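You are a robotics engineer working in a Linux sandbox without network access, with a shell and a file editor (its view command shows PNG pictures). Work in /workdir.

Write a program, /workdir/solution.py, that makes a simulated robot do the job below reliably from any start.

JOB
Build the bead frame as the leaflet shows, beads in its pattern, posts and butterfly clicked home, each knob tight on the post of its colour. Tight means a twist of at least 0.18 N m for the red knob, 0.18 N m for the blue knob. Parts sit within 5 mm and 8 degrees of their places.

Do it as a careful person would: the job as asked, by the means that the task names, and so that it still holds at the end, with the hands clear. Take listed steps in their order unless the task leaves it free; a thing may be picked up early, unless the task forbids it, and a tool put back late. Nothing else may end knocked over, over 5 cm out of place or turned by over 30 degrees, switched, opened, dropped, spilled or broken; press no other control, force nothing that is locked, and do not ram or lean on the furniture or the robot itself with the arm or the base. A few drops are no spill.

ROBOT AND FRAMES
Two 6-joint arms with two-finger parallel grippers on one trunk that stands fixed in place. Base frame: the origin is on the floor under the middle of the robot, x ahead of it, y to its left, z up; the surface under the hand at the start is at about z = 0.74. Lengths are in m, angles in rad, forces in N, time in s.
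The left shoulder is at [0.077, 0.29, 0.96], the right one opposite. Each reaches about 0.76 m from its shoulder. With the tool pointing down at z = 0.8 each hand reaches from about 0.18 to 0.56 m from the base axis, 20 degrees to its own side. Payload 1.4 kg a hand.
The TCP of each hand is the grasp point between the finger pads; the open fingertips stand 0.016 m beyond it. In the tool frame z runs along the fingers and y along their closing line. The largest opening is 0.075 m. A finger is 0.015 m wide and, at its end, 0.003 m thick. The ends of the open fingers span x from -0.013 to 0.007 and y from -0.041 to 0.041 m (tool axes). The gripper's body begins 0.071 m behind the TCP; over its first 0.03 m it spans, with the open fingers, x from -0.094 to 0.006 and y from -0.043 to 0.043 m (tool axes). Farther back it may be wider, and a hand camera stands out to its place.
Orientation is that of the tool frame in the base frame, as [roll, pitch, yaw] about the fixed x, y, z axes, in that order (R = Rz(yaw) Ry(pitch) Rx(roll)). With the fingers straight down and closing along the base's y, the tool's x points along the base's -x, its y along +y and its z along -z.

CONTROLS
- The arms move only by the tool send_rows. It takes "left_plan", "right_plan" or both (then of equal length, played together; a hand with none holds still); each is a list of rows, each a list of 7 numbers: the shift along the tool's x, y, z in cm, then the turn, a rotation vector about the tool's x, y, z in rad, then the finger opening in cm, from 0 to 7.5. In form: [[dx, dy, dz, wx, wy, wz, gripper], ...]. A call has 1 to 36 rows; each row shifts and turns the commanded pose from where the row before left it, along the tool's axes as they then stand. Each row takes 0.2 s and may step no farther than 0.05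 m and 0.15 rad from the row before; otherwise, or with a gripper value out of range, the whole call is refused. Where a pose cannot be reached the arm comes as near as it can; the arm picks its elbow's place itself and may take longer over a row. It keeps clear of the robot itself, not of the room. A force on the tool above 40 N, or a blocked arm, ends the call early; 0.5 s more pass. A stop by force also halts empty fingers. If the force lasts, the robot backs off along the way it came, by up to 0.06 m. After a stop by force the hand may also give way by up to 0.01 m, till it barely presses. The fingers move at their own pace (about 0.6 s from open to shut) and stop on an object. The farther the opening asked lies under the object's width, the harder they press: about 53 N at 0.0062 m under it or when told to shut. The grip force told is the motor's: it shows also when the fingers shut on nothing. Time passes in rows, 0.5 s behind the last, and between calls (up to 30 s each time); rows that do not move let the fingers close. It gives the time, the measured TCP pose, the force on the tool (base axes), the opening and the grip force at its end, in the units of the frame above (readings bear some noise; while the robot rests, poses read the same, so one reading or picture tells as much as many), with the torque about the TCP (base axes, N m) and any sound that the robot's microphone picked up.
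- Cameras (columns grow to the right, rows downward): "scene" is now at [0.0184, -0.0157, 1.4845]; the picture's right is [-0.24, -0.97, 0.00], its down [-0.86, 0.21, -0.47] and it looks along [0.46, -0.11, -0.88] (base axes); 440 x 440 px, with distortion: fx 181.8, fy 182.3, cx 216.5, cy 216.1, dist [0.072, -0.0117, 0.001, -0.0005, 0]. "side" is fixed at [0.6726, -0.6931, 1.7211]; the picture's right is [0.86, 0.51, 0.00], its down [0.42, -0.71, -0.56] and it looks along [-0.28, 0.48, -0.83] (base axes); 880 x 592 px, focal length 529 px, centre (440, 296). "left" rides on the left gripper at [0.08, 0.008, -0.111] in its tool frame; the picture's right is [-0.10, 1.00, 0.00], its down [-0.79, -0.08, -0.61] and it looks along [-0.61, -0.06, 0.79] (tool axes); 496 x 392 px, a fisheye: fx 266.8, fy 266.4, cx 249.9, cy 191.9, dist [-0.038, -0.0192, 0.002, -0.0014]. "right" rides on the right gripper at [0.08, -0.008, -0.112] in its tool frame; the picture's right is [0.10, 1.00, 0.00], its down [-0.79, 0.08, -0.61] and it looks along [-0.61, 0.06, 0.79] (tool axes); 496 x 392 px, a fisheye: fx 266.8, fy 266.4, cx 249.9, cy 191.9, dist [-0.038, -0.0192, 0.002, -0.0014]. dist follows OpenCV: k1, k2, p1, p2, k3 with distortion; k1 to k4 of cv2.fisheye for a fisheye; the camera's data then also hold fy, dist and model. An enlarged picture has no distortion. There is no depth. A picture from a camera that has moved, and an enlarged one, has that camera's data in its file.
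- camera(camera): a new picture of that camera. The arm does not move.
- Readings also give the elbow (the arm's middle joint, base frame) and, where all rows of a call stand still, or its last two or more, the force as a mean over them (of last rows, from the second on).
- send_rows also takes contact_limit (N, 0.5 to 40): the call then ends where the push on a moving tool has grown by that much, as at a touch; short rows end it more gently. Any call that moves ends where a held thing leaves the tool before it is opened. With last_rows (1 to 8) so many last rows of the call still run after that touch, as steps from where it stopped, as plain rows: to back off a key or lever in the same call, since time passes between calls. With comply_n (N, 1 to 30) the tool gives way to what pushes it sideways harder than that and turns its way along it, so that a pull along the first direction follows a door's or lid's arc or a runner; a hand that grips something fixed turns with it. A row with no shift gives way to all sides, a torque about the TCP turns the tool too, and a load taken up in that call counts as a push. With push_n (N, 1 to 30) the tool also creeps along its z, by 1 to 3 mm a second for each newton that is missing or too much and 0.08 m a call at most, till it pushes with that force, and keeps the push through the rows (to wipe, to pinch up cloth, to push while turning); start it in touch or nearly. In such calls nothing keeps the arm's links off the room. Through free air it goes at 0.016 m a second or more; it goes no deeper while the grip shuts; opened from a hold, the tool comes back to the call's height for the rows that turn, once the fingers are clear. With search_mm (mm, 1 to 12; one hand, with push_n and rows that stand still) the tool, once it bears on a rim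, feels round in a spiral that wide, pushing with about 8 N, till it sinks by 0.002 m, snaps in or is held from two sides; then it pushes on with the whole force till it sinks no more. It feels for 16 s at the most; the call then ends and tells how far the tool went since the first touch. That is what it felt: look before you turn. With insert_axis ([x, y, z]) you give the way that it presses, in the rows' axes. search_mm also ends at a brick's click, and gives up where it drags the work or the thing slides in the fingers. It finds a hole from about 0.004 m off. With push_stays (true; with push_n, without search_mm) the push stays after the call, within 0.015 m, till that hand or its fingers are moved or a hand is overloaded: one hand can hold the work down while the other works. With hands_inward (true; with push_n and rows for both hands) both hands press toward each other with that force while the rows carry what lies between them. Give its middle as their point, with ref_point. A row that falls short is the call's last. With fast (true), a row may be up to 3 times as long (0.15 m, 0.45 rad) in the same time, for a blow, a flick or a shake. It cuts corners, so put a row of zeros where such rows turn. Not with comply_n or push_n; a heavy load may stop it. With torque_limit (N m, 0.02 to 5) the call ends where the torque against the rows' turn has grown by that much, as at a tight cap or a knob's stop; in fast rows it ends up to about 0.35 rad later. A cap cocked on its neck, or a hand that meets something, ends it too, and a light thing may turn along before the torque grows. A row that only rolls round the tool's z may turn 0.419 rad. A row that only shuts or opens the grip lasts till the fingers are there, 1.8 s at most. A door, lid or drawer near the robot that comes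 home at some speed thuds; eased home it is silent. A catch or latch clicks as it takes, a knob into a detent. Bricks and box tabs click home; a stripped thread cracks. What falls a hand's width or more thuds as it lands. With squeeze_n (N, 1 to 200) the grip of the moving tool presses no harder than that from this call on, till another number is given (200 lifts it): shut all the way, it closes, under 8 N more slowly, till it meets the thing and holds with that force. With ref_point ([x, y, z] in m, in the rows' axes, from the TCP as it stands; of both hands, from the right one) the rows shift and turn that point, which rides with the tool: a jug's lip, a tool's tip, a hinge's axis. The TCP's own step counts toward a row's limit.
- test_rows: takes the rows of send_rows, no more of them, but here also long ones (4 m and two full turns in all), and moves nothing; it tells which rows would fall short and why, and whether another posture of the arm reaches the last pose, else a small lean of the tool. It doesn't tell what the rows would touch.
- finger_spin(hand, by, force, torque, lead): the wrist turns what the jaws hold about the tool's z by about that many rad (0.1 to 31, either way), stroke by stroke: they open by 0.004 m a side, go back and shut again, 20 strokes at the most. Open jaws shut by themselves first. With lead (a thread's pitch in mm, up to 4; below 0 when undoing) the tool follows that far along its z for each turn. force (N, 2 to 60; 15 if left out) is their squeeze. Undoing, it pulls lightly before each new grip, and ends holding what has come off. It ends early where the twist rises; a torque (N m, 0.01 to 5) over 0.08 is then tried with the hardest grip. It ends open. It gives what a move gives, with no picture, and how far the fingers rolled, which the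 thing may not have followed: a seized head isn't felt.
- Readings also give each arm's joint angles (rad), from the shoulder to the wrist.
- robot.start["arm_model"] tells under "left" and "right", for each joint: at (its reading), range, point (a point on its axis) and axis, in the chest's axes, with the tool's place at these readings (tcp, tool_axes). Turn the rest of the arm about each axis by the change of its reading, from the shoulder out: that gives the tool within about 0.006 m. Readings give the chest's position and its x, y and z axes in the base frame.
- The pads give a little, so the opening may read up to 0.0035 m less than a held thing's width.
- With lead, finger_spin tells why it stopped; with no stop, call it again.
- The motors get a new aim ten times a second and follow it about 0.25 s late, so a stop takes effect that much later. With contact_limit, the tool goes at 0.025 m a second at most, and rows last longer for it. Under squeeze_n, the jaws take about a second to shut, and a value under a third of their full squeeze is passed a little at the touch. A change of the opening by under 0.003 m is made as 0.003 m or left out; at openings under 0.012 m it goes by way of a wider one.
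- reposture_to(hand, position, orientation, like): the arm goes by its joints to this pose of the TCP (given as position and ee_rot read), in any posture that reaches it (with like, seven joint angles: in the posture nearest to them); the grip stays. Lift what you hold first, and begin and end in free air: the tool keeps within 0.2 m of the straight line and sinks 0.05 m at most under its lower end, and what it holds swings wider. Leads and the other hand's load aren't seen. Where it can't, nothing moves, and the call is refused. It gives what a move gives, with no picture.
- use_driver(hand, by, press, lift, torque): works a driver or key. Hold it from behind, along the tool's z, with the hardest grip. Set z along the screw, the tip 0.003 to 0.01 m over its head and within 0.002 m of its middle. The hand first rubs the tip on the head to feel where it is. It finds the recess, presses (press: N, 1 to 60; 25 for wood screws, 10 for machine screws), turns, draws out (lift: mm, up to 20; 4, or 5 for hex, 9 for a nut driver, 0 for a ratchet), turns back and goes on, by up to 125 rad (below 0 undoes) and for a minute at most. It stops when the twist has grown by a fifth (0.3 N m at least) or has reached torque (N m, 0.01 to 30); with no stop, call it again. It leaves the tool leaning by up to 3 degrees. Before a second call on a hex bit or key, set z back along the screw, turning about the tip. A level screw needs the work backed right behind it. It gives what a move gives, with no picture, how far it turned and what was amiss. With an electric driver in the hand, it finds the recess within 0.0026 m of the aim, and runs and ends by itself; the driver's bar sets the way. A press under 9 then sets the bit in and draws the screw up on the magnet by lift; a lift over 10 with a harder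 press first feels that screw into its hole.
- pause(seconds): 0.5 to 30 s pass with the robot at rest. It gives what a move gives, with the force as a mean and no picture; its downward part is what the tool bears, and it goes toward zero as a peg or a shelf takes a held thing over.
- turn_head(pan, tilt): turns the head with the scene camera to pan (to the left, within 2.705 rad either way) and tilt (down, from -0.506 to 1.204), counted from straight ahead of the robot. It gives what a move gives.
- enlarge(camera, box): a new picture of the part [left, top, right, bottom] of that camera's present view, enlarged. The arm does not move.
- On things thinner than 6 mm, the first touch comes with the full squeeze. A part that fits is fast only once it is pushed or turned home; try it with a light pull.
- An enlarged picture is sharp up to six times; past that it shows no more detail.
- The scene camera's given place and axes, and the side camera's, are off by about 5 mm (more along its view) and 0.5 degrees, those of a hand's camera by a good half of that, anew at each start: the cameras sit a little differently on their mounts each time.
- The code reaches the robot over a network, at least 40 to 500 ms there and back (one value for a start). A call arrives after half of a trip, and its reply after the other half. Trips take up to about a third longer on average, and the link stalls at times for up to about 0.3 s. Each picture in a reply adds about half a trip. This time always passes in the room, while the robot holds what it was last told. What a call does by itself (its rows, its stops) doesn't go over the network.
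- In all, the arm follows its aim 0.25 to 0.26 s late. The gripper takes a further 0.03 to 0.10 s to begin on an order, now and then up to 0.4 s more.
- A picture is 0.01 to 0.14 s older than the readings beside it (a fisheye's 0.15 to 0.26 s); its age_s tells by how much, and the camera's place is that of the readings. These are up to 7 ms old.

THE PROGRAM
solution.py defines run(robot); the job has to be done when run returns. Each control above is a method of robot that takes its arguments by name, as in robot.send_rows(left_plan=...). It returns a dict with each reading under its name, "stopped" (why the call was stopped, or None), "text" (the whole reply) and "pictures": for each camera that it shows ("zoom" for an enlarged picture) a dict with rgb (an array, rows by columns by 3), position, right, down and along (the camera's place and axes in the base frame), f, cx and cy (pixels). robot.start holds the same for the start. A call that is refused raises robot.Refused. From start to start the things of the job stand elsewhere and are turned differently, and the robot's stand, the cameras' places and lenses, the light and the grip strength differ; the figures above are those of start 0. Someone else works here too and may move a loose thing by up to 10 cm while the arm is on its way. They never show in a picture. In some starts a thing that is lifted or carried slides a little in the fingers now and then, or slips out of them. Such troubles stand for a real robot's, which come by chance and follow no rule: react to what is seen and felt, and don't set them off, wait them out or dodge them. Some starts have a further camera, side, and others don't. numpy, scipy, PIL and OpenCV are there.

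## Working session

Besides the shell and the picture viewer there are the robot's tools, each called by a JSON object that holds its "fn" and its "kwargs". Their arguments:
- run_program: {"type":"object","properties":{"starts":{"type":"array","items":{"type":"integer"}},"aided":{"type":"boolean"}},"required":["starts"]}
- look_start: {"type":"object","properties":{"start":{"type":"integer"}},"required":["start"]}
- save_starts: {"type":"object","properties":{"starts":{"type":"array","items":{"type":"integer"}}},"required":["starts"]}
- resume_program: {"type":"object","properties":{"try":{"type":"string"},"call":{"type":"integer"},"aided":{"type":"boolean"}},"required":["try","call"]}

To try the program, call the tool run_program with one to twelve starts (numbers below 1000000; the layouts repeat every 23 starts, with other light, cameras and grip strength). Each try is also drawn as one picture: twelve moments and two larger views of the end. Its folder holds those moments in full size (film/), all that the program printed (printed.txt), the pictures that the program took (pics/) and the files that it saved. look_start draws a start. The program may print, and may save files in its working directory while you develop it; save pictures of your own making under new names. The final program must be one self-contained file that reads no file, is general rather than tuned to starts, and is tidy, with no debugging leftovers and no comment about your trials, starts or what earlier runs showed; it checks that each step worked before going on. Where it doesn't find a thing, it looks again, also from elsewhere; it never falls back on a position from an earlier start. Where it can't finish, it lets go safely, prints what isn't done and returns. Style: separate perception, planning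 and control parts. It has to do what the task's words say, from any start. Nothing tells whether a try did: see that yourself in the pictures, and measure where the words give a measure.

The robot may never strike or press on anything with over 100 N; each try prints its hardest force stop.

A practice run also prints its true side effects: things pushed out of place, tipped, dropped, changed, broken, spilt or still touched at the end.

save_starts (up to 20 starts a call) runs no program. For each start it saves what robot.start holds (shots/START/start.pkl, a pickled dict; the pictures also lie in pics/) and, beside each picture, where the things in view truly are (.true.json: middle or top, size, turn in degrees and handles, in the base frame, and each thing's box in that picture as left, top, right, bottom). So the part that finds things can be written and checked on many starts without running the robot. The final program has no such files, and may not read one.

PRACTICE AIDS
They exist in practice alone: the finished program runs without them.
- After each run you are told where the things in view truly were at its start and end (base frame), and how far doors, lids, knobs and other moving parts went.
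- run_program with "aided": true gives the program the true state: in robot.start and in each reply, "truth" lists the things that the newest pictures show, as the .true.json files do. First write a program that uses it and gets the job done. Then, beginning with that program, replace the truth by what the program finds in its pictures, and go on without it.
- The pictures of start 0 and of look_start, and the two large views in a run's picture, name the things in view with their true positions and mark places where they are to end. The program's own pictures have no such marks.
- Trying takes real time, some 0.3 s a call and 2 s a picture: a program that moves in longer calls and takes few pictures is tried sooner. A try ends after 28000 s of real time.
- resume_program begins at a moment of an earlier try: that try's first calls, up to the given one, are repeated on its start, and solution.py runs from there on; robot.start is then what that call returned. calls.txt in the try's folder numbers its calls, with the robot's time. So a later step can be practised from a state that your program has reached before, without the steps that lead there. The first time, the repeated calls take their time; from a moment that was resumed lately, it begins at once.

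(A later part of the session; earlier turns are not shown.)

```bash
cd /workdir && cat src/f_planning.py
```

```text
# ======================================================================================
# Planning: clearances, paths, grasps, and where to put things.
# ======================================================================================

ROOMY, TIGHT = 0.013, 0.0015             # clearance in free moves, and the least next to a part
SPARE = 0.009                            # between an open finger and the part it is about to take
ALOFT = np.array([[0.0, 1.3, 1.3, 1.57], [0.3, 1.0, 0.9, 1.57]])         # middle joints that carry the hand over the frame
JOINT_LEVERS = np.array([0.45, 0.45, 0.35, 0.22, 0.16, 0.12])
FINGER_SKIN = np.vstack([skin(gripper_solids(0)[2:3], 0.006), skin(gripper_solids(0)[3:4], 0.010)])
HAND_SKIN = {hand: np.vstack([skin(PALM, 0.013), skin(camera_solids(hand), 0.008)]) for hand in SIDES}
TRUNK = {hand: trunk_bodies(hand) for hand in SIDES}


def strain(model, tools):
    """A cost for tool poses that bring joints near the ends of their ranges; infinite beyond them."""
    margin = model.slack(model.solve(tools))
    return np.where(margin > 0.05, 3 * np.clip(1 - margin / 0.3, 0, 1) ** 2, np.inf)


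def raised(poses, height):
    return shift(z=height) @ poses


class Room:
    """What one arm has to keep clear of, with its fingers so far open and perhaps a load (thing, pose in the tool)."""

    def __init__(self, model, things, opening, load=None, margin=ROOMY):
        self.model, self.margin, self.far = model, margin, margin + 0.012
        finger = FINGER_SKIN + Y * opening / 2
        self.points = np.vstack([finger, finger * (1, -1, 1), HAND_SKIN[model.hand]]
                                + ([apply(load[1], load[0].shape.skin)] if load else []))
        self.bodies = bodies_of(things) + TRUNK[model.hand]
        boxes = np.array([apply(pose, solid.bounds) for pose, solid in self.bodies])
        self.low, self.high = boxes.min(1) - self.far, boxes.max(1) + self.far

    def clearance(self, joints):
        """The distance to the nearest obstacle for each posture."""
        tools, (_, elbow, end, wrist, motor) = forward(self.model.hand, joints)
        links = [elbow + (end - elbow) * t for t in (0.3, 0.5, 0.7, 0.85, 1)] + [(end + wrist) / 2, wrist, motor]
        tools, links = self.model.root @ tools, apply(self.model.root, np.stack(links, 1))
        least = np.full(len(joints), self.far)
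        for points, radius in ((apply(tools, self.points), 0.0), (links, 0.053)):
            low, high = points.min(1) - radius, points.max(1) + radius
            least = np.minimum(least, low[:, 2] - TABLE)
            close = ((low[None] < self.high[:, None]) & (high[None] > self.low[:, None])).all(-1)
            for i in np.flatnonzero(close.any(1)):
                (pose, solid), rows = self.bodies[i], np.flatnonzero(close[i])
                some = points[rows]
                row, column = np.nonzero(((some > self.low[i] - radius) & (some < self.high[i] + radius)).all(-1))
                np.minimum.at(least, rows[row], solid.distance(apply(inverse(pose), some[row, column])) - radius)
        return least

    def clearance_at(self, tools, slack=0.03):
        """The same for tool poses; negative where one is out of reach."""
        joints = self.model.solve(np.reshape(tools, (-1, 4, 4)))
        return np.where(self.model.slack(joints) > slack, self.clearance(joints), -1)

    def way_out(self, tool, least=0.03, roomy=ROOMY):
        """The end of a straight move from a tight place into the open, or None."""
        back, inward = -tool[:3, 2], tool[:3, 0]
        steps = np.r_[0, 0.006, np.arange(0.012, 0.14 if roomy == ROOMY else 0.2, 0.012)]
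        slack = min(0.03, self.model.slack(self.model.solve(tool)) - 0.02)
        for way in (back, Z, unit(back + Z), unit(back + inward), inward):
            tools = np.array([frame(way * step) @ tool for step in steps])
            clear = self.clearance_at(tools[:7], slack)
            if not (clear[-1] > roomy and least <= steps[6]) and clear[1:].min() > min(0, clear[0] - 0.001):
                clear = np.r_[clear, self.clearance_at(tools[7:], slack)]
            passable = np.cumprod(clear >= min(clear[0] - 0.0005, 0.003)) > 0
            free = np.flatnonzero(passable & (clear > roomy) & (steps[:len(clear)] >= least))
            if len(free):
                return tools[free[0]]
        return None

    def exits(self, start, goal):
        """Postures that are likely to lead out of tight places, or over everything."""
        tools = self.model.tool(np.array([start, goal]))
        steps = (0.03, 0.06, 0.1, 0.17, 0.25)
        beside = [frame(way * step) @ tool for tool in tools for step in steps
                  for aside in (tool[:3, 0], -tool[:3, 0], -tool[:3, 2]) for way in (aside, unit(Z + aside))]
        above = [raised(tool, step) for tool in tools for step in steps]
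        aloft = [np.r_[joints[0], pitches, joints[5]] for joints in np.linspace(start, goal, 4) for pitches in ALOFT]
        return np.vstack([self.model.solve(np.array(beside + above)), aloft])

    def path(self, start, goal):
        """Postures that lead from start to goal through the open, or None.

        It tries the shortest route through scattered postures; where that is blocked, ways near by get a toll.
        """
        ends = self.clearance(np.array([start, goal])) - 0.001

        def spare(joints):
            allowed = np.full(len(joints), self.margin)
            for end, clear in zip((start, goal), ends):
                away = np.linalg.norm((joints - end) * JOINT_LEVERS, axis=1)
                allowed = np.minimum(allowed, clear + 0.03 * away + 0.12 * np.maximum(away - 0.08, 0))
            return self.clearance(joints) - allowed

        def blockage(a, b):
            joints = np.linspace(a, b, int(np.linalg.norm((a - b) * JOINT_LEVERS) / 0.010) + 3)
            for some in (joints[2::5], joints):
                if (room := spare(some)).min() < 0:
                    return some[np.argmin(room)]
            return None

        def toll(place):
            away = np.linalg.norm((nodes - place) * JOINT_LEVERS, axis=1)
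            return 0.04 * (away[:, None] + away - lengths < 0.015)

        verdicts, random = {(0, 1): blockage(start, goal)}, np.random.default_rng(0)
        nodes, more = np.array([start, goal]), self.exits(start, goal)
        if verdicts[0, 1] is None:
            return nodes
        for scatter in (0.15, 0.25, 0.35, 0.5, 0.7):
            middles = start + (goal - start) * np.clip(random.uniform(-0.2, 1.2, (90, 1)), 0, 1)
            more = np.vstack([more, middles + random.normal(size=middles.shape) * scatter * (0.7, 1, 1, 1, 0.5, 1)])
            nodes, more = np.vstack([nodes, more[(self.model.slack(more) > 0.07) & (spare(more) > 0.001)]]), more[:0]
            lengths = np.linalg.norm((nodes[:, None] - nodes) * JOINT_LEVERS, axis=2)
            costs = lengths + 0.02 + sum(toll(place) for place in verdicts.values() if place is not None)
            for _ in range(70):
                for (i, j), place in verdicts.items():
                    costs[i, j] = costs[j, i] = lengths[i, j] if place is None else np.inf
                before = dijkstra(costs, indices=0, return_predecessors=True)[1]
                if before[1] < 0:
                    break
                route = [1]
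                while route[0] != 0:
                    route.insert(0, before[route[0]])
                for edge in (tuple(sorted(pair)) for pair in zip(route, route[1:])):
                    if edge not in verdicts:
                        verdicts[edge] = blockage(nodes[edge[0]], nodes[edge[1]])
                    if verdicts[edge] is not None:
                        costs += toll(verdicts[edge])
                        break
                else:
                    return nodes[route]
        return None


@functools.lru_cache
def grasps_of(kind):
    """All ways to hold a part: the tool's poses in its frame, the widths between the pads, and costs."""
    poses, widths, costs = [], [], []
    angles = np.arange(0, 360, 5) * DEG
    for (point, axis, width, cost), sign in itertools.product(SHAPES[kind].pinches, (1, -1)):
        down = -Z if abs(axis[2]) < 0.5 else X
        axes = np.c_[np.cross(sign * axis, down), sign * axis, down] @ spins(1, angles)
        for short, extra in ((0, 0), (0.005, 0.4), (0.009, 1.5), (0.0125, 3)):
            poses += [frame(point - short * a[:, 2], a) for a in axes]
            widths += [width] * len(axes)
            costs += [cost + extra] * len(axes)
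    poses, costs = np.array(poses), np.array(costs)
    if SHAPES[kind].tall:                                       # the camera should see past a tall part to its foot
        eyes = unit(apply(poses, CAMERA_PLACE[None])[:, 0])
        costs += 4 * np.clip(1 - np.hypot(eyes[:, 0], eyes[:, 1]) / 0.3, 0, 1)
    return poses, np.array(widths), costs


def slant_cost(tools, most=70 * DEG):
    slant = np.arccos(np.clip(-tools[..., 2, 2], -1, 1))
    return np.where(slant < most, slant ** 2, np.inf)


class Goal:
    """Where a part is to go: its equal end poses, and how far above them it comes in.

    slide: how far it may slide down by itself. slant: how far from straight down the hand may point.
    """

    def __init__(self, poses, rise, slide=0.0, slant=70 * DEG):
        self.poses, self.rise, self.slide, self.slant = np.array(poses), rise, slide, slant


class Transfer:
    """A plan to take a thing with one hand and bring it to one of a goal's poses."""

    def __init__(self, cost, hand, thing, grasp, width, end):
        self.cost, self.hand, self.thing, self.grasp, self.width, self.end = cost, hand, thing, grasp, width, end


def opening_for(width, spare=SPARE):
    return min(WIDEST, width + 2 * spare)


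def in_stand(thing):
    return thing.kind in STAND_DEPTH and lean(thing.pose) < 0.5


def lift_height(thing):
    """How far a thing must rise to come free of the table, or of the stand it is in."""
    return STAND_DEPTH[thing.kind] + 0.016 if in_stand(thing) else 0.024


def tightness(clearance):
    return 3 * max(0, 1 - clearance / 0.008) ** 2 if clearance > TIGHT else np.inf


class Planner:
    """Chooses hand and grasp for one thing among the others."""

    def __init__(self, models, thing, others):
        self.models, self.thing, self.others = models, thing, others
        grasps, self.widths, costs = grasps_of(thing.kind)
        tips = apply(thing.pose @ grasps, np.array([(x, 0, z) for x, z, _ in FINGER[:2]]))
        rises = np.maximum(0, TABLE + 0.002 - tips[..., 2].min(1))               # that keep the fingertips off the table
        self.grasps, self.costs = grasps.copy(), costs + np.where(rises < 0.007, 500 * rises, np.inf)
        self.grasps[:, :3, 3] += np.outer(rises, thing.pose[2, :3])
        for failed in thing.failed_grasps:
            self.costs = self.costs + 2.0 * (np.einsum("nij,ij->n", self.grasps[:, :3, :3], failed[:3, :3]) > 2.85)
        self.taking, self.placing = {}, {}

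    def taking_cost(self, hand, index):
        """The cost of the tightness around a grasp where the thing is now."""
        if (hand, index) not in self.taking:
            tool, width = self.thing.pose @ self.grasps[index], self.widths[index]
            room = Room(self.models[hand], self.others + [self.thing], opening_for(width))
            cost = tightness(room.clearance_at(tool)[0] + (0.002 if width > 0.058 else 0))
            if cost < np.inf:
                lifted = between(tool, raised(tool, lift_height(self.thing)), 2)
                if Room(self.models[hand], self.others, width).clearance_at(lifted).min() < TIGHT or room.way_out(tool) is None:
                    cost = np.inf
            self.taking[hand, index] = cost
        return self.taking[hand, index]

    def descent(self, hand, grasp, width, end, goal):
        """The cost of bringing the thing down to an end pose, and how far above it the hand has to let go."""
        tool = end @ grasp
        key = (hand, width, goal.rise) + tuple(np.round(tool[:3].ravel(), 4) + 0.0)
        if key not in self.placing:
            heights = np.linspace(goal.rise + 0.008, 0, int(goal.rise / 0.008) + 2)
            room = Room(self.models[hand], self.others, opening_for(width, 0.005))
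            clear = room.clearance_at(np.array([raised(tool, h) for h in heights]))
            limits = np.where(heights <= goal.slide, 0.005, TIGHT) if goal.slide else TIGHT
            count = int(np.cumprod(clear > limits).sum())
            cost, above = np.inf, heights[max(count - 1, 0)]
            if count and above <= goal.slide:
                placed = Thing(self.thing.kind, end)
                if Room(self.models[hand], self.others + [placed], opening_for(width, 0.005)).way_out(raised(tool, above), 0.01) is not None:
                    cost = tightness(clear[:count].min()) + 25 * above
            self.placing[key] = cost, above
        return self.placing[key]

    def end_costs(self, hand, grasps, goal):
        """The costs of posture for each grasp (rows) at each of the goal's poses (columns)."""
        tools = goal.poses[None] @ grasps[:, None]
        costs = slant_cost(tools, goal.slant)
        some = np.isfinite(costs)
        costs[some] += np.maximum(*(strain(self.models[hand], raised(tools[some], h)) for h in (goal.slide, goal.rise + 0.012)))
        return costs

    def transfer(self, goal, hands=SIDES, effort=250):
        """The best direct way to bring the thing to the goal, or None."""
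        options = []
        tools = self.thing.pose @ self.grasps
        for hand in hands:
            costs = self.costs + slant_cost(tools)
            usable = np.flatnonzero(np.isfinite(costs))
            costs[usable] += np.maximum(*(strain(self.models[hand], raised(tools[usable], h)) for h in (0, lift_height(self.thing))))
            usable = usable[np.isfinite(costs[usable])]
            totals = costs[usable, None] + self.end_costs(hand, self.grasps[usable], goal)
            options += [(totals[i, j], hand, usable[i], j) for i, j in zip(*np.nonzero(np.isfinite(totals)))]
        best, spent = None, len(self.taking) + len(self.placing)
        for cost, hand, index, j in sorted(options):
            work = len(self.taking) + len(self.placing) - spent
            if best and (cost + 25 * max(0, goal.slide - 0.04) > best.cost - 0.1 or work > effort / 3) or work > effort:
                break
            cost += self.taking_cost(hand, index)
            if cost < (best.cost if best else np.inf):
                cost += self.descent(hand, self.grasps[index], self.widths[index], goal.poses[j], goal)[0]
                if cost < (best.cost if best else np.inf):
                    best = Transfer(cost, hand, self.thing, self.grasps[index], self.widths[index], goal.poses[j])
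        return best

    def best_end(self, hand, grasp, width, goal):
        """The goal's pose that suits a thing already held by this grasp, or None."""
        costs = self.end_costs(hand, grasp[None], goal)[0]
< truncated lines 276-277 >
...j in np.argsort(costs)[:16] if costs[j] < np.inf]
        return goal.poses[min(totals)[1]] if totals and min(totals)[0] < np.inf else None


HOVER = 0.008                            # a part waits this far above the place where it first touches
RAIL_SEAT = BASE_TOP - TENON + POST_TOP
ROD_TOP = BASE_TOP - ROD_DEPTH + ROD_LENGTH
KNOB_REACH = 0.355                       # from the shoulder, for a hand that points straight down on a knob


class Step:
    """One part to build in, with its seat on the base.

    depth: how far it goes down from its first touch. short: how far above its seat a light push leaves it.
    slide and slant are those of its goal.
    """

    def __init__(self, kind, x, z, depth, short=0.0, slide=0.0, slant=70 * DEG):
        self.kind, self.seat, self.depth, self.short = kind, shift(x, 0, z), depth, short
        self.slide, self.slant, self.part = slide, slant, None

    def goal(self, base):
        return Goal(base @ self.seat @ SHAPES[self.kind].twins, self.depth + HOVER, self.slide, self.slant)


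def building_steps(pattern):
    """The leaflet's steps in their order."""
    steps = [Step("rod", x, BASE_TOP - ROD_DEPTH, ROD_DEPTH) for x in ROD_PLACES]
    for layer, kinds in enumerate(pattern):
        z = BASE_TOP + layer * BEAD_HEIGHT
        steps += [Step(kind, x, z, ROD_TOP - z, slide=ROD_TOP - z - 0.025) for kind, x in zip(kinds, ROD_PLACES)]
    steps += [Step(colour + " post", x, BASE_TOP - TENON, TENON, 0.001) for colour, x in POST_PLACES.items()]
    steps += [Step("rail", 0, RAIL_SEAT, STUD_TOP - POST_TOP)]
    steps += [Step(colour + " knob", x, RAIL_SEAT + RAIL_HEIGHT, STUD_TOP - POST_TOP - RAIL_HEIGHT, 0.0075, slant=3 * DEG)
              for colour, x in POST_PLACES.items()]
    return steps + [Step("butterfly", 0, RAIL_SEAT + RAIL_HEIGHT - PEG, PEG, 0.001, slant=33 * DEG)]


KNOB_GRASP = frame(Z * 0.022, DOWN)


def about_knob(knob, yaws):
    """Tool poses that hold the knob from above at these yaws."""
    return np.array([flat(*knob.pose[:2, 3], yaw, knob.pose[2, 3]) @ KNOB_GRASP for yaw in yaws])


def stroke(model, knob, tool, way):
    """Tool poses about the knob, from the tool's yaw to the end of the wrist's range; way is -1 for clockwise."""
    poses = about_knob(knob, heading(tool @ inverse(KNOB_GRASP)) + way * np.arange(0, 4.6, 0.06))
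    joints = model.solve(poses)
    roll = joints[:, 5] * np.sign(np.median(np.diff(joints[:, 5])))
    others = model.slack(np.c_[joints[:, :5], np.zeros(len(joints))])
    return poses[:max(1, int(np.cumprod((roll < JOINT_RANGE[5, 1] - 0.2) & (others > 0.03)).sum()))]


def reaches(models, points):
    """The level distances of points from the left and the right shoulder."""
    return np.stack([model.reach(points) for model in models.values()], -1)


class Floor:
    """A map of how far each cell of the table is from each thing, and from the table's edge."""

    def __init__(self, things, table):
        self.things, self.table = things, table
        self.distances = [self.distance_map(thing) for thing in things]

    @staticmethod
    def cells(points):
        return (points[..., :2] - MAP_CORNER) / CELL

    def distance_map(self, thing):
        free = np.ones(MAP_SIZE[::-1], np.float32)
        for pose, solid in thing.bodies():
            hull = cv2.convexHull(self.cells(apply(pose, solid.corners)).astype(np.float32))
            paint(MAP_SIZE, hull[:, 0], 0, free)
        return cv2.distanceTransform(free.astype(np.uint8), cv2.DIST_L2, 5) * CELL

    @staticmethod
    def footprints(shape, poses):
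        sparse = shape.skin[np.unique(np.round(apply(poses[0], shape.skin)[:, :2] / 0.012), axis=0, return_index=True)[1]]
        return apply(poses, sparse)[..., :2]

    def distances_to(self, shape, poses):
        """For each pose of the shape, its distance from each thing."""
        cells = np.round(self.cells(self.footprints(shape, poses))).astype(int)
        column, row = np.moveaxis(np.clip(cells, 0, np.array(MAP_SIZE) - 1), -1, 0)
        return np.array([distance[row, column].min(1) for distance in self.distances]).T

    def room(self, shape, poses):
        """For each pose of the shape: its distance from each thing, and from the table's edge."""
        points = self.footprints(shape, poses)
        return self.distances_to(shape, poses), np.minimum(points - self.table[0], self.table[1] - points).min((1, 2))


def building_sites(models, base, things, table):
    """Poses for the base from which the arms can do every step, the best first, each with the things in its way."""
    others = [thing for thing in things if thing is not base]
    poses = np.array([flat(x, y, yaw * DEG) for yaw in (90, 75, 105, 60, 120) for x in np.arange(0.28, 0.401, 0.01)
                      for y in np.arange(-0.34, 0.341, 0.015)])
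    poses = poses @ turn(Z * np.pi * (base.pose[1, 0] < 0))
    floor = Floor(others, table)
    room, edge = floor.room(base.shape, poses)
    fixed = np.array([thing.kind in ("stand", "leaflet") or thing.kind in STAND_DEPTH for thing in others])
    in_way = (room < np.where(fixed, 0.015, 0.020)) | (floor.room(SHAPES["rail"], poses)[0] < 0.06) & ~fixed
    posts = reaches(models, apply(poses, np.outer(list(POST_PLACES.values()), X)))
    rods = reaches(models, apply(poses, np.outer(ROD_PLACES, X))).max(1)
    costs = in_way.sum(1) + 2 * np.abs(poses[:, 0, 0]) + 30 * np.clip(posts.min(2).max(1) - 0.325, 0, 1)
    costs += 40 * np.clip(0.035 - edge, 0, 1) + 40 * np.clip(0.05 - room[:, fixed].min(1), 0, 1)
    for thing in others:
        taking = reaches(models, thing.centre)
        placing = posts.max(1) if "post" in thing.kind else rods
        if thing.kind not in ("stand", "leaflet") and "knob" not in thing.kind:
            effort = 5 * np.clip(taking - 0.55, 0, 1) + 5 * np.clip(placing - 0.42, 0, 1)
            costs += np.minimum(np.where((taking < 0.68) & (placing < 0.60), effort, np.inf).min(1), 1.5 + 3 * (thing.kind in STAND_DEPTH))
    costs[(edge < 0.012) | (in_way & fixed).any(1) | (posts.min(2).max(1) > KNOB_REACH) | (posts.min((1, 2)) < 0.22)] = np.inf
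    return [(poses[i], [thing for thing, hit in zip(others, in_way[i]) if hit]) for i in np.argsort(costs) if costs[i] < np.inf]


def stopover(models, thing, others, table, goal, keep_clear=()):
    """A transfer to a free place on the table from which the thing can go on to the goal, or at least nearer to that."""
    shape, planner = thing.shape, Planner(models, thing, others)
    floor = Floor(others + list(keep_clear), table)
    places = np.array([(x, y) for x in np.arange(0.22, 0.62, 0.02) for y in np.arange(-0.8, 0.6, 0.02)])
    tall = np.array([apply(other.pose, other.shape.corners)[:, 2].max() > TABLE + 0.06 or other in keep_clear
                     for other in floor.things])
    target = reaches(models, goal.poses[0, :3, 3])
    beyond = 100 * (target - KNOB_REACH) if goal.slant < 0.1 else 10 * (target - 0.47)
    onward = (8 * np.abs(reaches(models, places) - 0.34) + np.maximum(beyond, 0)).min(1)
    giving = (8 * np.clip(reaches(models, places) - 0.42, 0, 1) + 100 * (reaches(models, places) > 0.66) + 20 * np.clip(
        reaches(models, thing.centre) - max(0.6, reaches(models, thing.centre).min()), 0, 1)).min(1)
    fallback = None
    for rest in sorted((rest for rest in shape.rests if lean(rest) < lean(thing.pose) + 0.5 or len(shape.rests) == 1), key=lean):
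        round_ = lean(rest) < 0.1 and shape.order > 4
        yaws = np.arange(0, 360 / shape.order if lean(rest) < 0.1 else 360, 30) * DEG
        options = []
        for yaw in yaws[:1] if round_ else yaws:
            poses = np.array([shift(*place) for place in places]) @ flat(0, 0, yaw) @ rest
            room, edge = floor.room(shape, poses)
            costs = onward + giving + np.linalg.norm(places - thing.centre[:2], axis=1)
            costs += 60 * np.clip(np.where(tall, 0.075, 0.04) - room, 0, 1).max(1) + 50 * np.clip(0.06 - edge, 0, 1)
            costs[(room < np.where(tall, 0.03, 0.02)).any(1) | (edge < 0.015)] = np.inf
            for _ in range(8):
                options.append((costs.min(), poses[np.argmin(costs)]))
                costs[np.linalg.norm(places - places[np.argmin(costs)], axis=1) < 0.05] = np.inf
        for cost, pose in sorted(options, key=lambda option: option[0])[:16]:
            plan = cost < 50 and planner.transfer(Goal(pose @ shape.twins, 0.02, 0.008 * (lean(rest) > 1)), effort=80)
            if plan and Planner(models, Thing(thing.kind, pose), others + list(keep_clear)).transfer(goal, effort=80):
                return plan
            fallback = fallback or plan
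    return fallback or None


def resting_place(models, hand, load, others, table):
    """A free place on the table where the hand can put what it holds, at worst just as it is held; or None."""
    shape, floor, options = load.thing.shape, Floor(others, table), []
    as_held = frame(axes=load.thing.pose[:3, :3]) @ frame(-shape.centre)
    as_held = raised(as_held, -apply(as_held, shape.corners)[:, 2].min())
    places = np.array([(x, y) for x in np.arange(0.22, 0.62, 0.02) for y in np.arange(-0.8, 0.6, 0.02)])
    places = places[np.abs(models[hand].reach(places) - 0.38) < 0.15]
    for rest, yaw in itertools.product(shape.rests + [as_held], np.arange(0, 360, 30) * DEG):
        poses = np.array([shift(*place) for place in places]) @ flat(0, 0, yaw) @ rest
        room, edge = floor.room(shape, poses)
        costs = 5 * np.abs(models[hand].reach(places) - 0.36) + 60 * np.clip(0.07 - np.minimum(room.min(1), edge), 0, 1)
        costs += 20 if rest is as_held else 3 * lean(rest)
        options += [(costs[i], poses[i]) for i in np.argsort(costs)[:12:4] if min(room[i].min(), edge[i]) > 0.015]
    planner = Planner(models, load.thing, others)
    for _, pose in sorted(options, key=lambda option: option[0]):
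        end = planner.best_end(hand, inverse(load.pose), load.width, Goal(pose @ shape.twins, 0.03, 0.022))
        if end is not None:
            return end
    return None


def rake(models, thing, others):
    """For a thing out of reach: a hand, and the poses in which its shut fingers draw the thing nearer by its far rim.

    Rolled on its side, the hand can lie flatter and so reach farther than it can for a grasp.
    The hook is how far the fingertips get below the rim; short of the rim, they press on the top.
    """
    hand = min(models, key=lambda hand: models[hand].reach(thing.centre))
    model, floor, room = models[hand], Floor(others, None), Room(models[hand], others, 0.0)
    corners = apply(thing.pose, thing.shape.corners) - thing.centre
    azimuth = np.arctan2(*(thing.centre - shoulder(hand))[1::-1])
    ways = [(length, swerve) for length in (0.08, 0.06, 0.04) for swerve in np.array([0, 12, -12, 24, -24]) * DEG
            if floor.distances_to(thing.shape, np.array([flat(0, 0, azimuth + swerve, 0) @ shift(-length * share) @ turn(
                -Z * (azimuth + swerve)) for share in (0.5, 0.75, 1)]) @ thing.pose).min() > 0.010]
    options = itertools.product(ways, (0.009, 0.006, 0.003, 0.0, -0.002, -0.004), np.arange(44, 70, 3) * DEG,
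                                np.array([90, -90, 105, -105, 75, -75]) * DEG)

    def cost(option):
        (length, swerve), hook, slant, roll = option
        return slant ** 2 - 25 * length + abs(swerve) - 200 * hook + 3 * abs(np.cos(roll))

    for (length, swerve), hook, slant, roll in sorted(options, key=cost):
        outward, slope = flat(0, 0, azimuth + swerve)[:3, 0], 83 * DEG - slant
        rim = corners[np.argmax(corners @ (outward * np.sin(slope) + Z * np.cos(slope)))]
        start = thing.centre + outward * (rim @ outward + hook / np.tan(slope)) + Z * (rim[2] + 0.003 - max(hook, 0.005))
        steps = np.linspace(0, length + 0.005, 7)
        axes = spins(2, azimuth + swerve) @ spins(1, 1.5 * steps - slant) @ DOWN @ spins(2, roll)
        tools = np.array([frame(start - outward * step, a) for step, a in zip(steps, axes)]) @ shift(z=-FINGERTIP)
        if model.slack(model.solve(tools)).min() > 0.06 and all(
                room.clearance_at(some).min() > 0.005 for some in (tools[::6], tools[1:6], raised(tools[::6], 0.03))):
            return hand, tools
    return None


def lookouts(room, points, things, count, farthest=0.45):
    """Varied postures in the open from which the hand's camera sees most of the points."""
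    random, target = np.random.default_rng(0), points.mean(0)
    joints = random.uniform((-1.2, -0.2, 0.8, 0.2, 1.2, -1.5), (1.2, 1.3, 2.2, 1.4, 1.95, 1.5), (6000, 6))
    tools = room.model.tool(joints)
    cameras = tools @ room.model.mount
    rays = target - cameras[:, :3, 3]
    distances = np.linalg.norm(rays, axis=1)
    good = ((unit(rays) * cameras[:, :3, 2]).sum(1) > np.cos(32 * DEG)) & (unit(rays)[:, 2] < -0.5) & (distances > 0.16)
    good &= (tools[:, 2, 2] < -0.6) & (tools[:, 0, 3] > 0.2)
    good = np.flatnonzero(good & (distances < max(farthest, np.min(distances[good], initial=9) + 0.1)))[:250]
    good = good[room.clearance(joints[good]) > room.margin + 0.005] if len(good) else good
    hand, shares = gripper_solids(WIDEST), []
    for i in good:
        seen = unit(apply(inverse(cameras[i]), points))[:, 2] > np.cos(42 * DEG)
        shares.append((seen & ~hidden(cameras[i, :3, 3], points, [(tools[i], s) for s in hand] + bodies_of(things))).mean())
    chosen, shares = [], np.array(shares)
    while len(chosen) < count and shares.max(initial=0) > 0.3:
        apart = np.min([np.linalg.norm((joints[good] - other) * (1, 1, 1, 1, 1, 0.5), axis=1) for other in chosen], 0) if chosen else 0
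        best = np.argmax((2 * np.minimum(shares, 0.8) - 2 * distances[good] + np.minimum(apart, 1.0)) - 9 * (shares <= 0.3))
        chosen.append(joints[good[best]])
        shares[best] = 0
    return chosen


def showing_pose(room, tool, load, things, across_base, head):
    """A pose near the tool's in which the cameras see the load against a background of another colour."""
    options, model = [], room.model
    for offset in (0, 0.04, -0.04, 0.065, -0.065):
        pose = frame(offset * across_base) @ tool
        if room.clearance_at(between(tool, pose, 6)).min() > 0.008:
            views = [blank_view(pose @ model.mount, [(pose, solid) for solid in gripper_solids(load.width)])]
            views += [blank_view(head, arm_bodies(model, model.solve(pose), load.width))] * int(load.thing.shape.tall)
            bodies, merit = Thing(load.thing.kind, pose @ load.pose).bodies(), 0
            foot = min(apply(place, solid.corners)[:, 2].min() for place, solid in bodies) + TENON * ("post" in load.thing.kind)
            for view in views:
                heights = outline(view, bodies, bodies_of(things) + view.blinds)[0][:, 2]
                merit += np.sqrt(len(heights) + 5 * (heights < foot + 0.02).sum())
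            options.append((merit * (1 - abs(offset)), offset))
    return frame(max(options, default=(0, 0))[1] * across_base) @ tool
```

```bash
cd /workdir && cat src/g_control.py; sed -n 1,400p src/c_robot.py | grep -v '^\s*$' | cut -c1-170 | sed -n 1,75p
```

```text
# ======================================================================================
# Control: the arms and the cameras.
# ======================================================================================

class Trouble(Exception):
    """A step went wrong in a way that a new look may mend."""


def read_pose(reply, hand):
    return frame(reply[hand + "_position"], Rotation.from_euler("xyz", reply[hand + "_ee_rot"]).as_matrix())


class Arm:
    """One arm. Its methods take true poses; the commands are given in terms of the readings."""

    def __init__(self, robot, hand):
        self.robot, self.hand, self.load = robot, hand, None
        self.note(robot.start)
        self.model = ArmModel(hand, inverse(self.reading) @ given_pose(robot.start["pictures"][hand]))
        self.opening, self.snaps = WIDEST, 0
        self.start_afresh()

    def start_afresh(self):
        """Takes the command to be where the arm is, without trim for friction or bracing for a push."""
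        self.command, self.trim, self.bracing = self.reading, np.zeros(6), np.eye(4)

    def note(self, reply):
        self.reading, self.width = read_pose(reply, self.hand), reply[self.hand + "_width"]
        if self.load:
            self.load.thing.pose = self.pose @ self.load.pose

    @property
    def joints(self):
        return self.model.true_joints(solve_joints(self.hand, self.reading))

    @property
    def pose(self):
        return self.model.tool(self.joints)

    @property
    def parked(self):
        return np.abs(self.joints - PARKED).max() < 0.15

    @property
    def downward(self):
        """The direction in the readings that truly leads straight down."""
        high, low = self.model.reading(self.model.solve(np.array([self.pose, raised(self.pose, -0.005)])))
        return unit(low[:3, 3] - high[:3, 3])

    def rows_through(self, commands):
        steps = [inverse(a) @ b for a, b in zip(commands, commands[1:])]
        return {self.hand + "_plan": [[float(v) for v in (*step[:3, 3] * 100, *rotation_vector(step[:3, :3]), self.opening * 100)]
                                      for step in steps]}

    def finish(self, reply, options):
        """Takes in a reply; where the robot went its own way, later rows start from where it is."""
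        self.note(reply)
        self.snaps += "snap" in reply["text"]
        if "push_n" in options:
            self.command = frame(self.downward * (self.command[2, 3] - self.reading[2, 3])) @ self.command
            self.trim[2] = 0
        if reply["stopped"] or "search_mm" in options or gap(self.reading, self.command)[0] > 0.04:
            self.start_afresh()
        if self.load and self.opening == 0 and self.width < self.load.width - 0.008:
            raise Trouble(f"the {self.load.thing.kind} has slipped out of the {self.hand} hand")

    def send(self, commands, **options):
        for first in range(0, len(commands), 36):
            part = [self.command, *commands[first:first + 36]]
            reply = self.robot.send_rows(**self.rows_through(part), **options)
            self.command = part[-1]
            self.finish(reply, options)
            if reply["stopped"]:
                break
        return reply

    def commands_along(self, route):
        """A command for each row of a move through postures, slowing down at each of them."""
        commands = []
        for a, b in zip(route, route[1:]):
            fine = np.linspace(0, 1, 40)
            tools = forward(self.hand, a + (b - a) * fine[:, None])[0]
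            turns = np.linalg.norm(rotation_vector(np.swapaxes(tools[:-1, :3, :3], 1, 2) @ tools[1:, :3, :3]), axis=1)
            rows = np.maximum(np.linalg.norm(np.diff(tools[:, :3, 3], axis=0), axis=1) / 0.04, turns / 0.125)
            rows = np.r_[0, np.cumsum(np.maximum(rows, np.abs(b - a).max() / 39 / 0.2))] + 1e-9 * fine
            count = int(rows[-1] + 2.2)
            speeds = np.minimum(1, np.minimum(np.arange(count), np.arange(count)[::-1]) * 0.5 + 0.4)
            shares = np.interp(np.cumsum(speeds) / speeds.sum() * rows[-1], rows, fine)
            commands += list(self.model.reading(a + (b - a) * shares[:, None]))
        return commands

    def follow(self, route):
        self.start_afresh()
        reply = self.send(self.commands_along(route))
        if reply["stopped"] or gap(self.pose, self.model.tool(route[-1]))[0] > 0.04:
            raise Trouble(f"the {self.hand} arm was held up on its way")

    def glide(self, *poses, step=0.014, swing=0.08, **options):
        """Moves in straight lines through the poses."""
        commands, last = [], self.command
        for pose in poses:
            joints = self.model.solve(pose)
            if self.model.slack(joints) < -0.12:
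                raise Trouble(f"a pose is out of the {self.hand} arm's reach")
            command = nudged(self.model.reading(joints), self.trim)
            distance, angle = gap(command, last)
            commands += list(between(last, command, int(max(distance / step, angle / swing)) + 1))
            last = command
        return self.send(commands, **options)

    def creep(self, *poses):
        """Moves through poses one call at a time, making up for friction and load from what the readings show."""
        for pose in poses:
            self.glide(pose)
            limit = np.repeat((0.03, 0.08), 3)
            miss = difference(pose, self.pose)
            self.trim = np.clip(self.trim + miss * np.where(np.abs(miss) > 0.1 * limit, 0.9, 0.6), -limit, limit)

    def fingers(self, opening):
        self.opening = opening
        return self.send([self.command])

    def pushing(self, force):
        """The options for a push straight down with this force."""
        return {"push_n": force, "insert_axis": [float(v) for v in self.downward @ (self.command @ self.bracing)[:3, :3]]}

    def press(self, force, search=None, rows=5):
        """Pushes straight down, feeling round for a hole if search (mm) is given."""
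        return self.send([self.command] * rows, **self.pushing(force), **({"search_mm": search} if search else {}))

    def brace(self, force):
        """Winds each soft joint up by as much as it gives under this downward push, so that the push stays straight."""
        joints = solve_joints(self.hand, self.reading)
        wound = forward(self.hand, joints - force * joint_effects(self.hand, joints)[:, 2] / STIFFNESS)[0]
        before, self.bracing = self.bracing, inverse(self.reading) @ wound
        rows = self.rows_through([before, *between(before, self.bracing, 3 + int(gap(before, self.bracing)[0] / 0.015))])
        self.finish(self.robot.send_rows(**rows), {})


class Load:
    """A thing in a hand: its pose in the tool frame, and its width between the pads."""

    def __init__(self, thing, pose, width):
        self.thing, self.pose, self.width, self.failures = thing, pose, width, 0


class Cameras:
    def __init__(self, robot, arms):
        self.robot, self.arms = robot, arms
        self.lenses = {name: robot.start["pictures"][name] for name in GREY_PATCH}
        self.gains = {name: white_balance(name, picture) for name, picture in self.lenses.items()}
        self.calibration = Calibration({hand: arm.model for hand, arm in arms.items()})
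        self.head = given_pose(self.lenses["scene"])

    def turn_head(self, pan, tilt):
        self.robot.turn_head(pan=pan, tilt=tilt)
        self.head = given_pose(self.robot.camera(camera="scene")["pictures"]["scene"])

    def pose(self, name):
        reading = self.head if name == "scene" else solve_joints(name, self.arms[name].reading)
        return self.calibration.camera_pose(name, reading)

    def blinds(self, name):
        """The robot's own bodies that may hide things from this camera."""
        if name in self.arms:
            return [(self.arms[name].pose, solid) for solid in gripper_solids(self.arms[name].width)]
        return [body for arm in self.arms.values() if not arm.parked for body in arm_bodies(arm.model, arm.joints, arm.width)]

    def close_ups(self, name, bodies, others, most=4):
        """Sharp views that together show most of the visible outline of the bodies."""
        lens, arm, blinds = self.lenses[name], self.arms.get(name), self.blinds(name)
        points = outline(blank_view(self.pose(name), blinds), bodies, others + blinds)[0]
        pixels = lens_pixels(lens, apply(inverse(self.pose(name)), points))
        left = ((pixels > 5) & (pixels < np.array(lens["rgb"].shape[1::-1]) - 5)).all(1)
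        tiles, views = np.abs(pixels[:, None] - pixels).max(2) < (75 if arm else 40), []
        while len(views) < most and left.sum() > 8 and (tiles & left).sum(1).max() > 8:
            tile = tiles[np.argmax((tiles & left).sum(1))] & left
            views.append(self.look(name, points[tile], 0.006))
            left &= ~tile
        return views

    def look(self, name, points, pad=0.0):
        """An enlarged view of the points, with pad metres to spare around them."""
        lens, local = self.lenses[name], apply(inverse(self.pose(name)), points)
        size = np.array(lens["rgb"].shape[1::-1])
        pixels = np.clip(lens_pixels(lens, local), 0, size)
        half = np.ptp(pixels, axis=0).max() / 2 + pad * lens["f"] / np.linalg.norm(local, axis=1).mean()
        half = int(np.clip(half, size.max() / 12 + 1, size.min() / 2))
        middle = np.clip((pixels.min(0) + pixels.max(0)) / 2, half, size - half).astype(int)
        for _ in range(3):
            picture = self.robot.enlarge(camera=name, box=[int(v) for v in (*middle - half, *middle + half)])["pictures"]["zoom"]
            reading = given_pose(picture)
            if name == "scene":
                break
            arm = self.arms[name]
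            before, arm.reading = arm.reading, reading @ inverse(arm.model.given_mount)
            reading = solve_joints(name, arm.reading)
            if gap(before, arm.reading)[0] < 0.0005:
                break
        view = View(picture["rgb"] * self.gains[name], picture["f"], (picture["cx"] - 0.5, picture["cy"] - 0.5),
                    self.calibration.camera_pose(name, reading), self.blinds(name))
        view.reading = reading
        return view
# ======================================================================================
# The model of the robot.
# ======================================================================================
SIDES = {"left": -1, "right": 1}
DOWN = np.diag([-1.0, 1.0, -1.0])
UPPER_ARM, FOREARM, WRIST_DROP = 0.264, np.array([0.245, 0, 0.06]), 0.074
STRAIGHT = np.arctan2(FOREARM[2], FOREARM[0])        # the elbow's angle when the arm is stretched out
WRIST_TO_TCP = np.array([0.044, 0, 0.1663])
JOINT_RANGE = np.array([[-1.7, 1.7], [-0.6, 2.059], [0.30, 2.6], [-1.536, 1.536], [0.035, 3.107], [-2.059, 2.059]])
STIFFNESS = np.array([400, 400, 400, 11, 11, 9])     # of the joints, in N m per radian
PARKED = np.array([-1.6, -0.1, 1.75, 1.4, 1.57, 0.0])
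WAITING = np.array([-0.35, -0.05, 1.7, 1.2, 1.57, 0.0])
HEAD = (-0.15, 1.0)                      # pan and tilt that show the whole table
HOME = np.array([0.0, 0.26, 1.64, 1.24, 1.57, 0.0])
WIDEST, FINGERTIP = 0.075, 0.016
CAMERA_PLACE = np.array([0.08, 0, -0.111])
def shoulder(hand):
    return np.array([0.06, -0.3 * SIDES[hand], 0.96])
def spins(axis, angles):
    """Rotation matrices about the x, y or z axis (0, 1, 2) for an array of angles."""
    i, j = (axis + 1) % 3, (axis + 2) % 3
    axes = np.zeros(np.shape(angles) + (3, 3))
    axes[..., axis, axis] = 1
    axes[..., i, i] = axes[..., j, j] = np.cos(angles)
    axes[..., j, i] = np.sin(angles)
    axes[..., i, j] = -np.sin(angles)
    return axes
def forward(hand, joints):
    """Tool poses for joint angles, and the places of the shoulder, elbow, forearm's end, wrist and wrist motor."""
    side, q = SIDES[hand], np.moveaxis(np.asarray(joints, float), -1, 0)
    plane = spins(2, side * q[0])
    root = shoulder(hand) + 0.02 * plane[..., 0]
    elbow = root + UPPER_ARM * (plane @ spins(1, q[1]))[..., 2]
    end = elbow + plane @ spins(1, q[1] + q[2] - np.pi / 2) @ FOREARM
    link = plane @ spins(1, q[1] + q[2] + q[3] - np.pi)
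    wrist = end - WRIST_DROP * link[..., 2]
    tool = np.zeros(q.shape[1:] + (4, 4))
    tool[..., :3, :3] = link @ spins(0, side * (np.pi / 2 - q[4])) @ spins(2, -side * q[5]) @ DOWN
    tool[..., :3, 3] = wrist + tool[..., :3, :3] @ WRIST_TO_TCP
    tool[..., 3, 3] = 1
    return tool, (root, elbow, end, wrist, wrist + 0.065 * link[..., 0])
def solve_joints(hand, tools):
    """Joint angles for tool poses; out of reach, the elbow comes out straight and so out of range."""
    side = SIDES[hand]
    wrist = tools[..., :3, 3] - tools[..., :3, :3] @ WRIST_TO_TCP - shoulder(hand)
    azimuth = np.arctan2(wrist[..., 1], wrist[..., 0])
    m = spins(2, -azimuth) @ tools[..., :3, :3] @ DOWN
    pitch = np.arctan2(m[..., 0, 2], m[..., 2, 2])
    roll = -np.arcsin(np.clip(m[..., 1, 2], -1, 1))
    yaw = np.arctan2(m[..., 1, 0], m[..., 1, 1])
    out = np.hypot(wrist[..., 0], wrist[..., 1]) - 0.02 + WRIST_DROP * np.sin(pitch)
    up = wrist[..., 2] + WRIST_DROP * np.cos(pitch)
    length = np.linalg.norm(FOREARM)
    bend = np.arccos(np.clip((out ** 2 + up ** 2 - UPPER_ARM ** 2 - length ** 2) / (2 * UPPER_ARM * length), -1, 1))
    lift = np.arctan2(out, up) - np.arctan2(length * np.sin(bend), UPPER_ARM + length * np.cos(bend))
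    elbow = bend + STRAIGHT
    return np.stack([side * azimuth, lift, elbow, pitch + np.pi - lift - elbow, np.pi / 2 - side * roll, -side * yaw], -1)
def gravity_torques(hand, joints):
    """Rough torques of the arm's own weight about the three pitch joints, which bend under them."""
    tool, (root, elbow, end, wrist, _) = forward(hand, joints)
    outward = spins(2, SIDES[hand] * np.asarray(joints)[..., 0])[..., 0]
    masses = [(1.2, (root + elbow) / 2), (1.0, (elbow + end) / 2), (0.45, (end + wrist) / 2),
              (1.05, wrist + 0.05 * tool[..., :3, 2])]
    return np.stack([sum(9.81 * mass * ((place - pivot) * outward).sum(-1) for mass, place in masses[i:])
                     for i, pivot in enumerate((root, elbow, end))], -1)
def joint_effects(hand, joints):
    """The tool's nudge for a radian of each joint, as rows."""
    side, (tool, (root, elbow, end, wrist, motor)) = SIDES[hand], forward(hand, joints)
    sideways = spins(2, side * joints[..., 0])[..., 1]
    axes = np.stack([0 * root + side * Z, *[sideways] * 3, -side * unit(motor - wrist), side * tool[..., :3, 2]], -2)
    levers = tool[..., None, :3, 3] - np.stack([0 * root + shoulder(hand), root, elbow, end, wrist, wrist], -2)
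    return np.concatenate([np.cross(axes, levers), axes], -1)
def joint_rates(hand, joints, velocity):
    """The joints' rates that shift the tool with this velocity, damped where the elbow is nearly straight."""
    effects = joint_effects(hand, joints)
```

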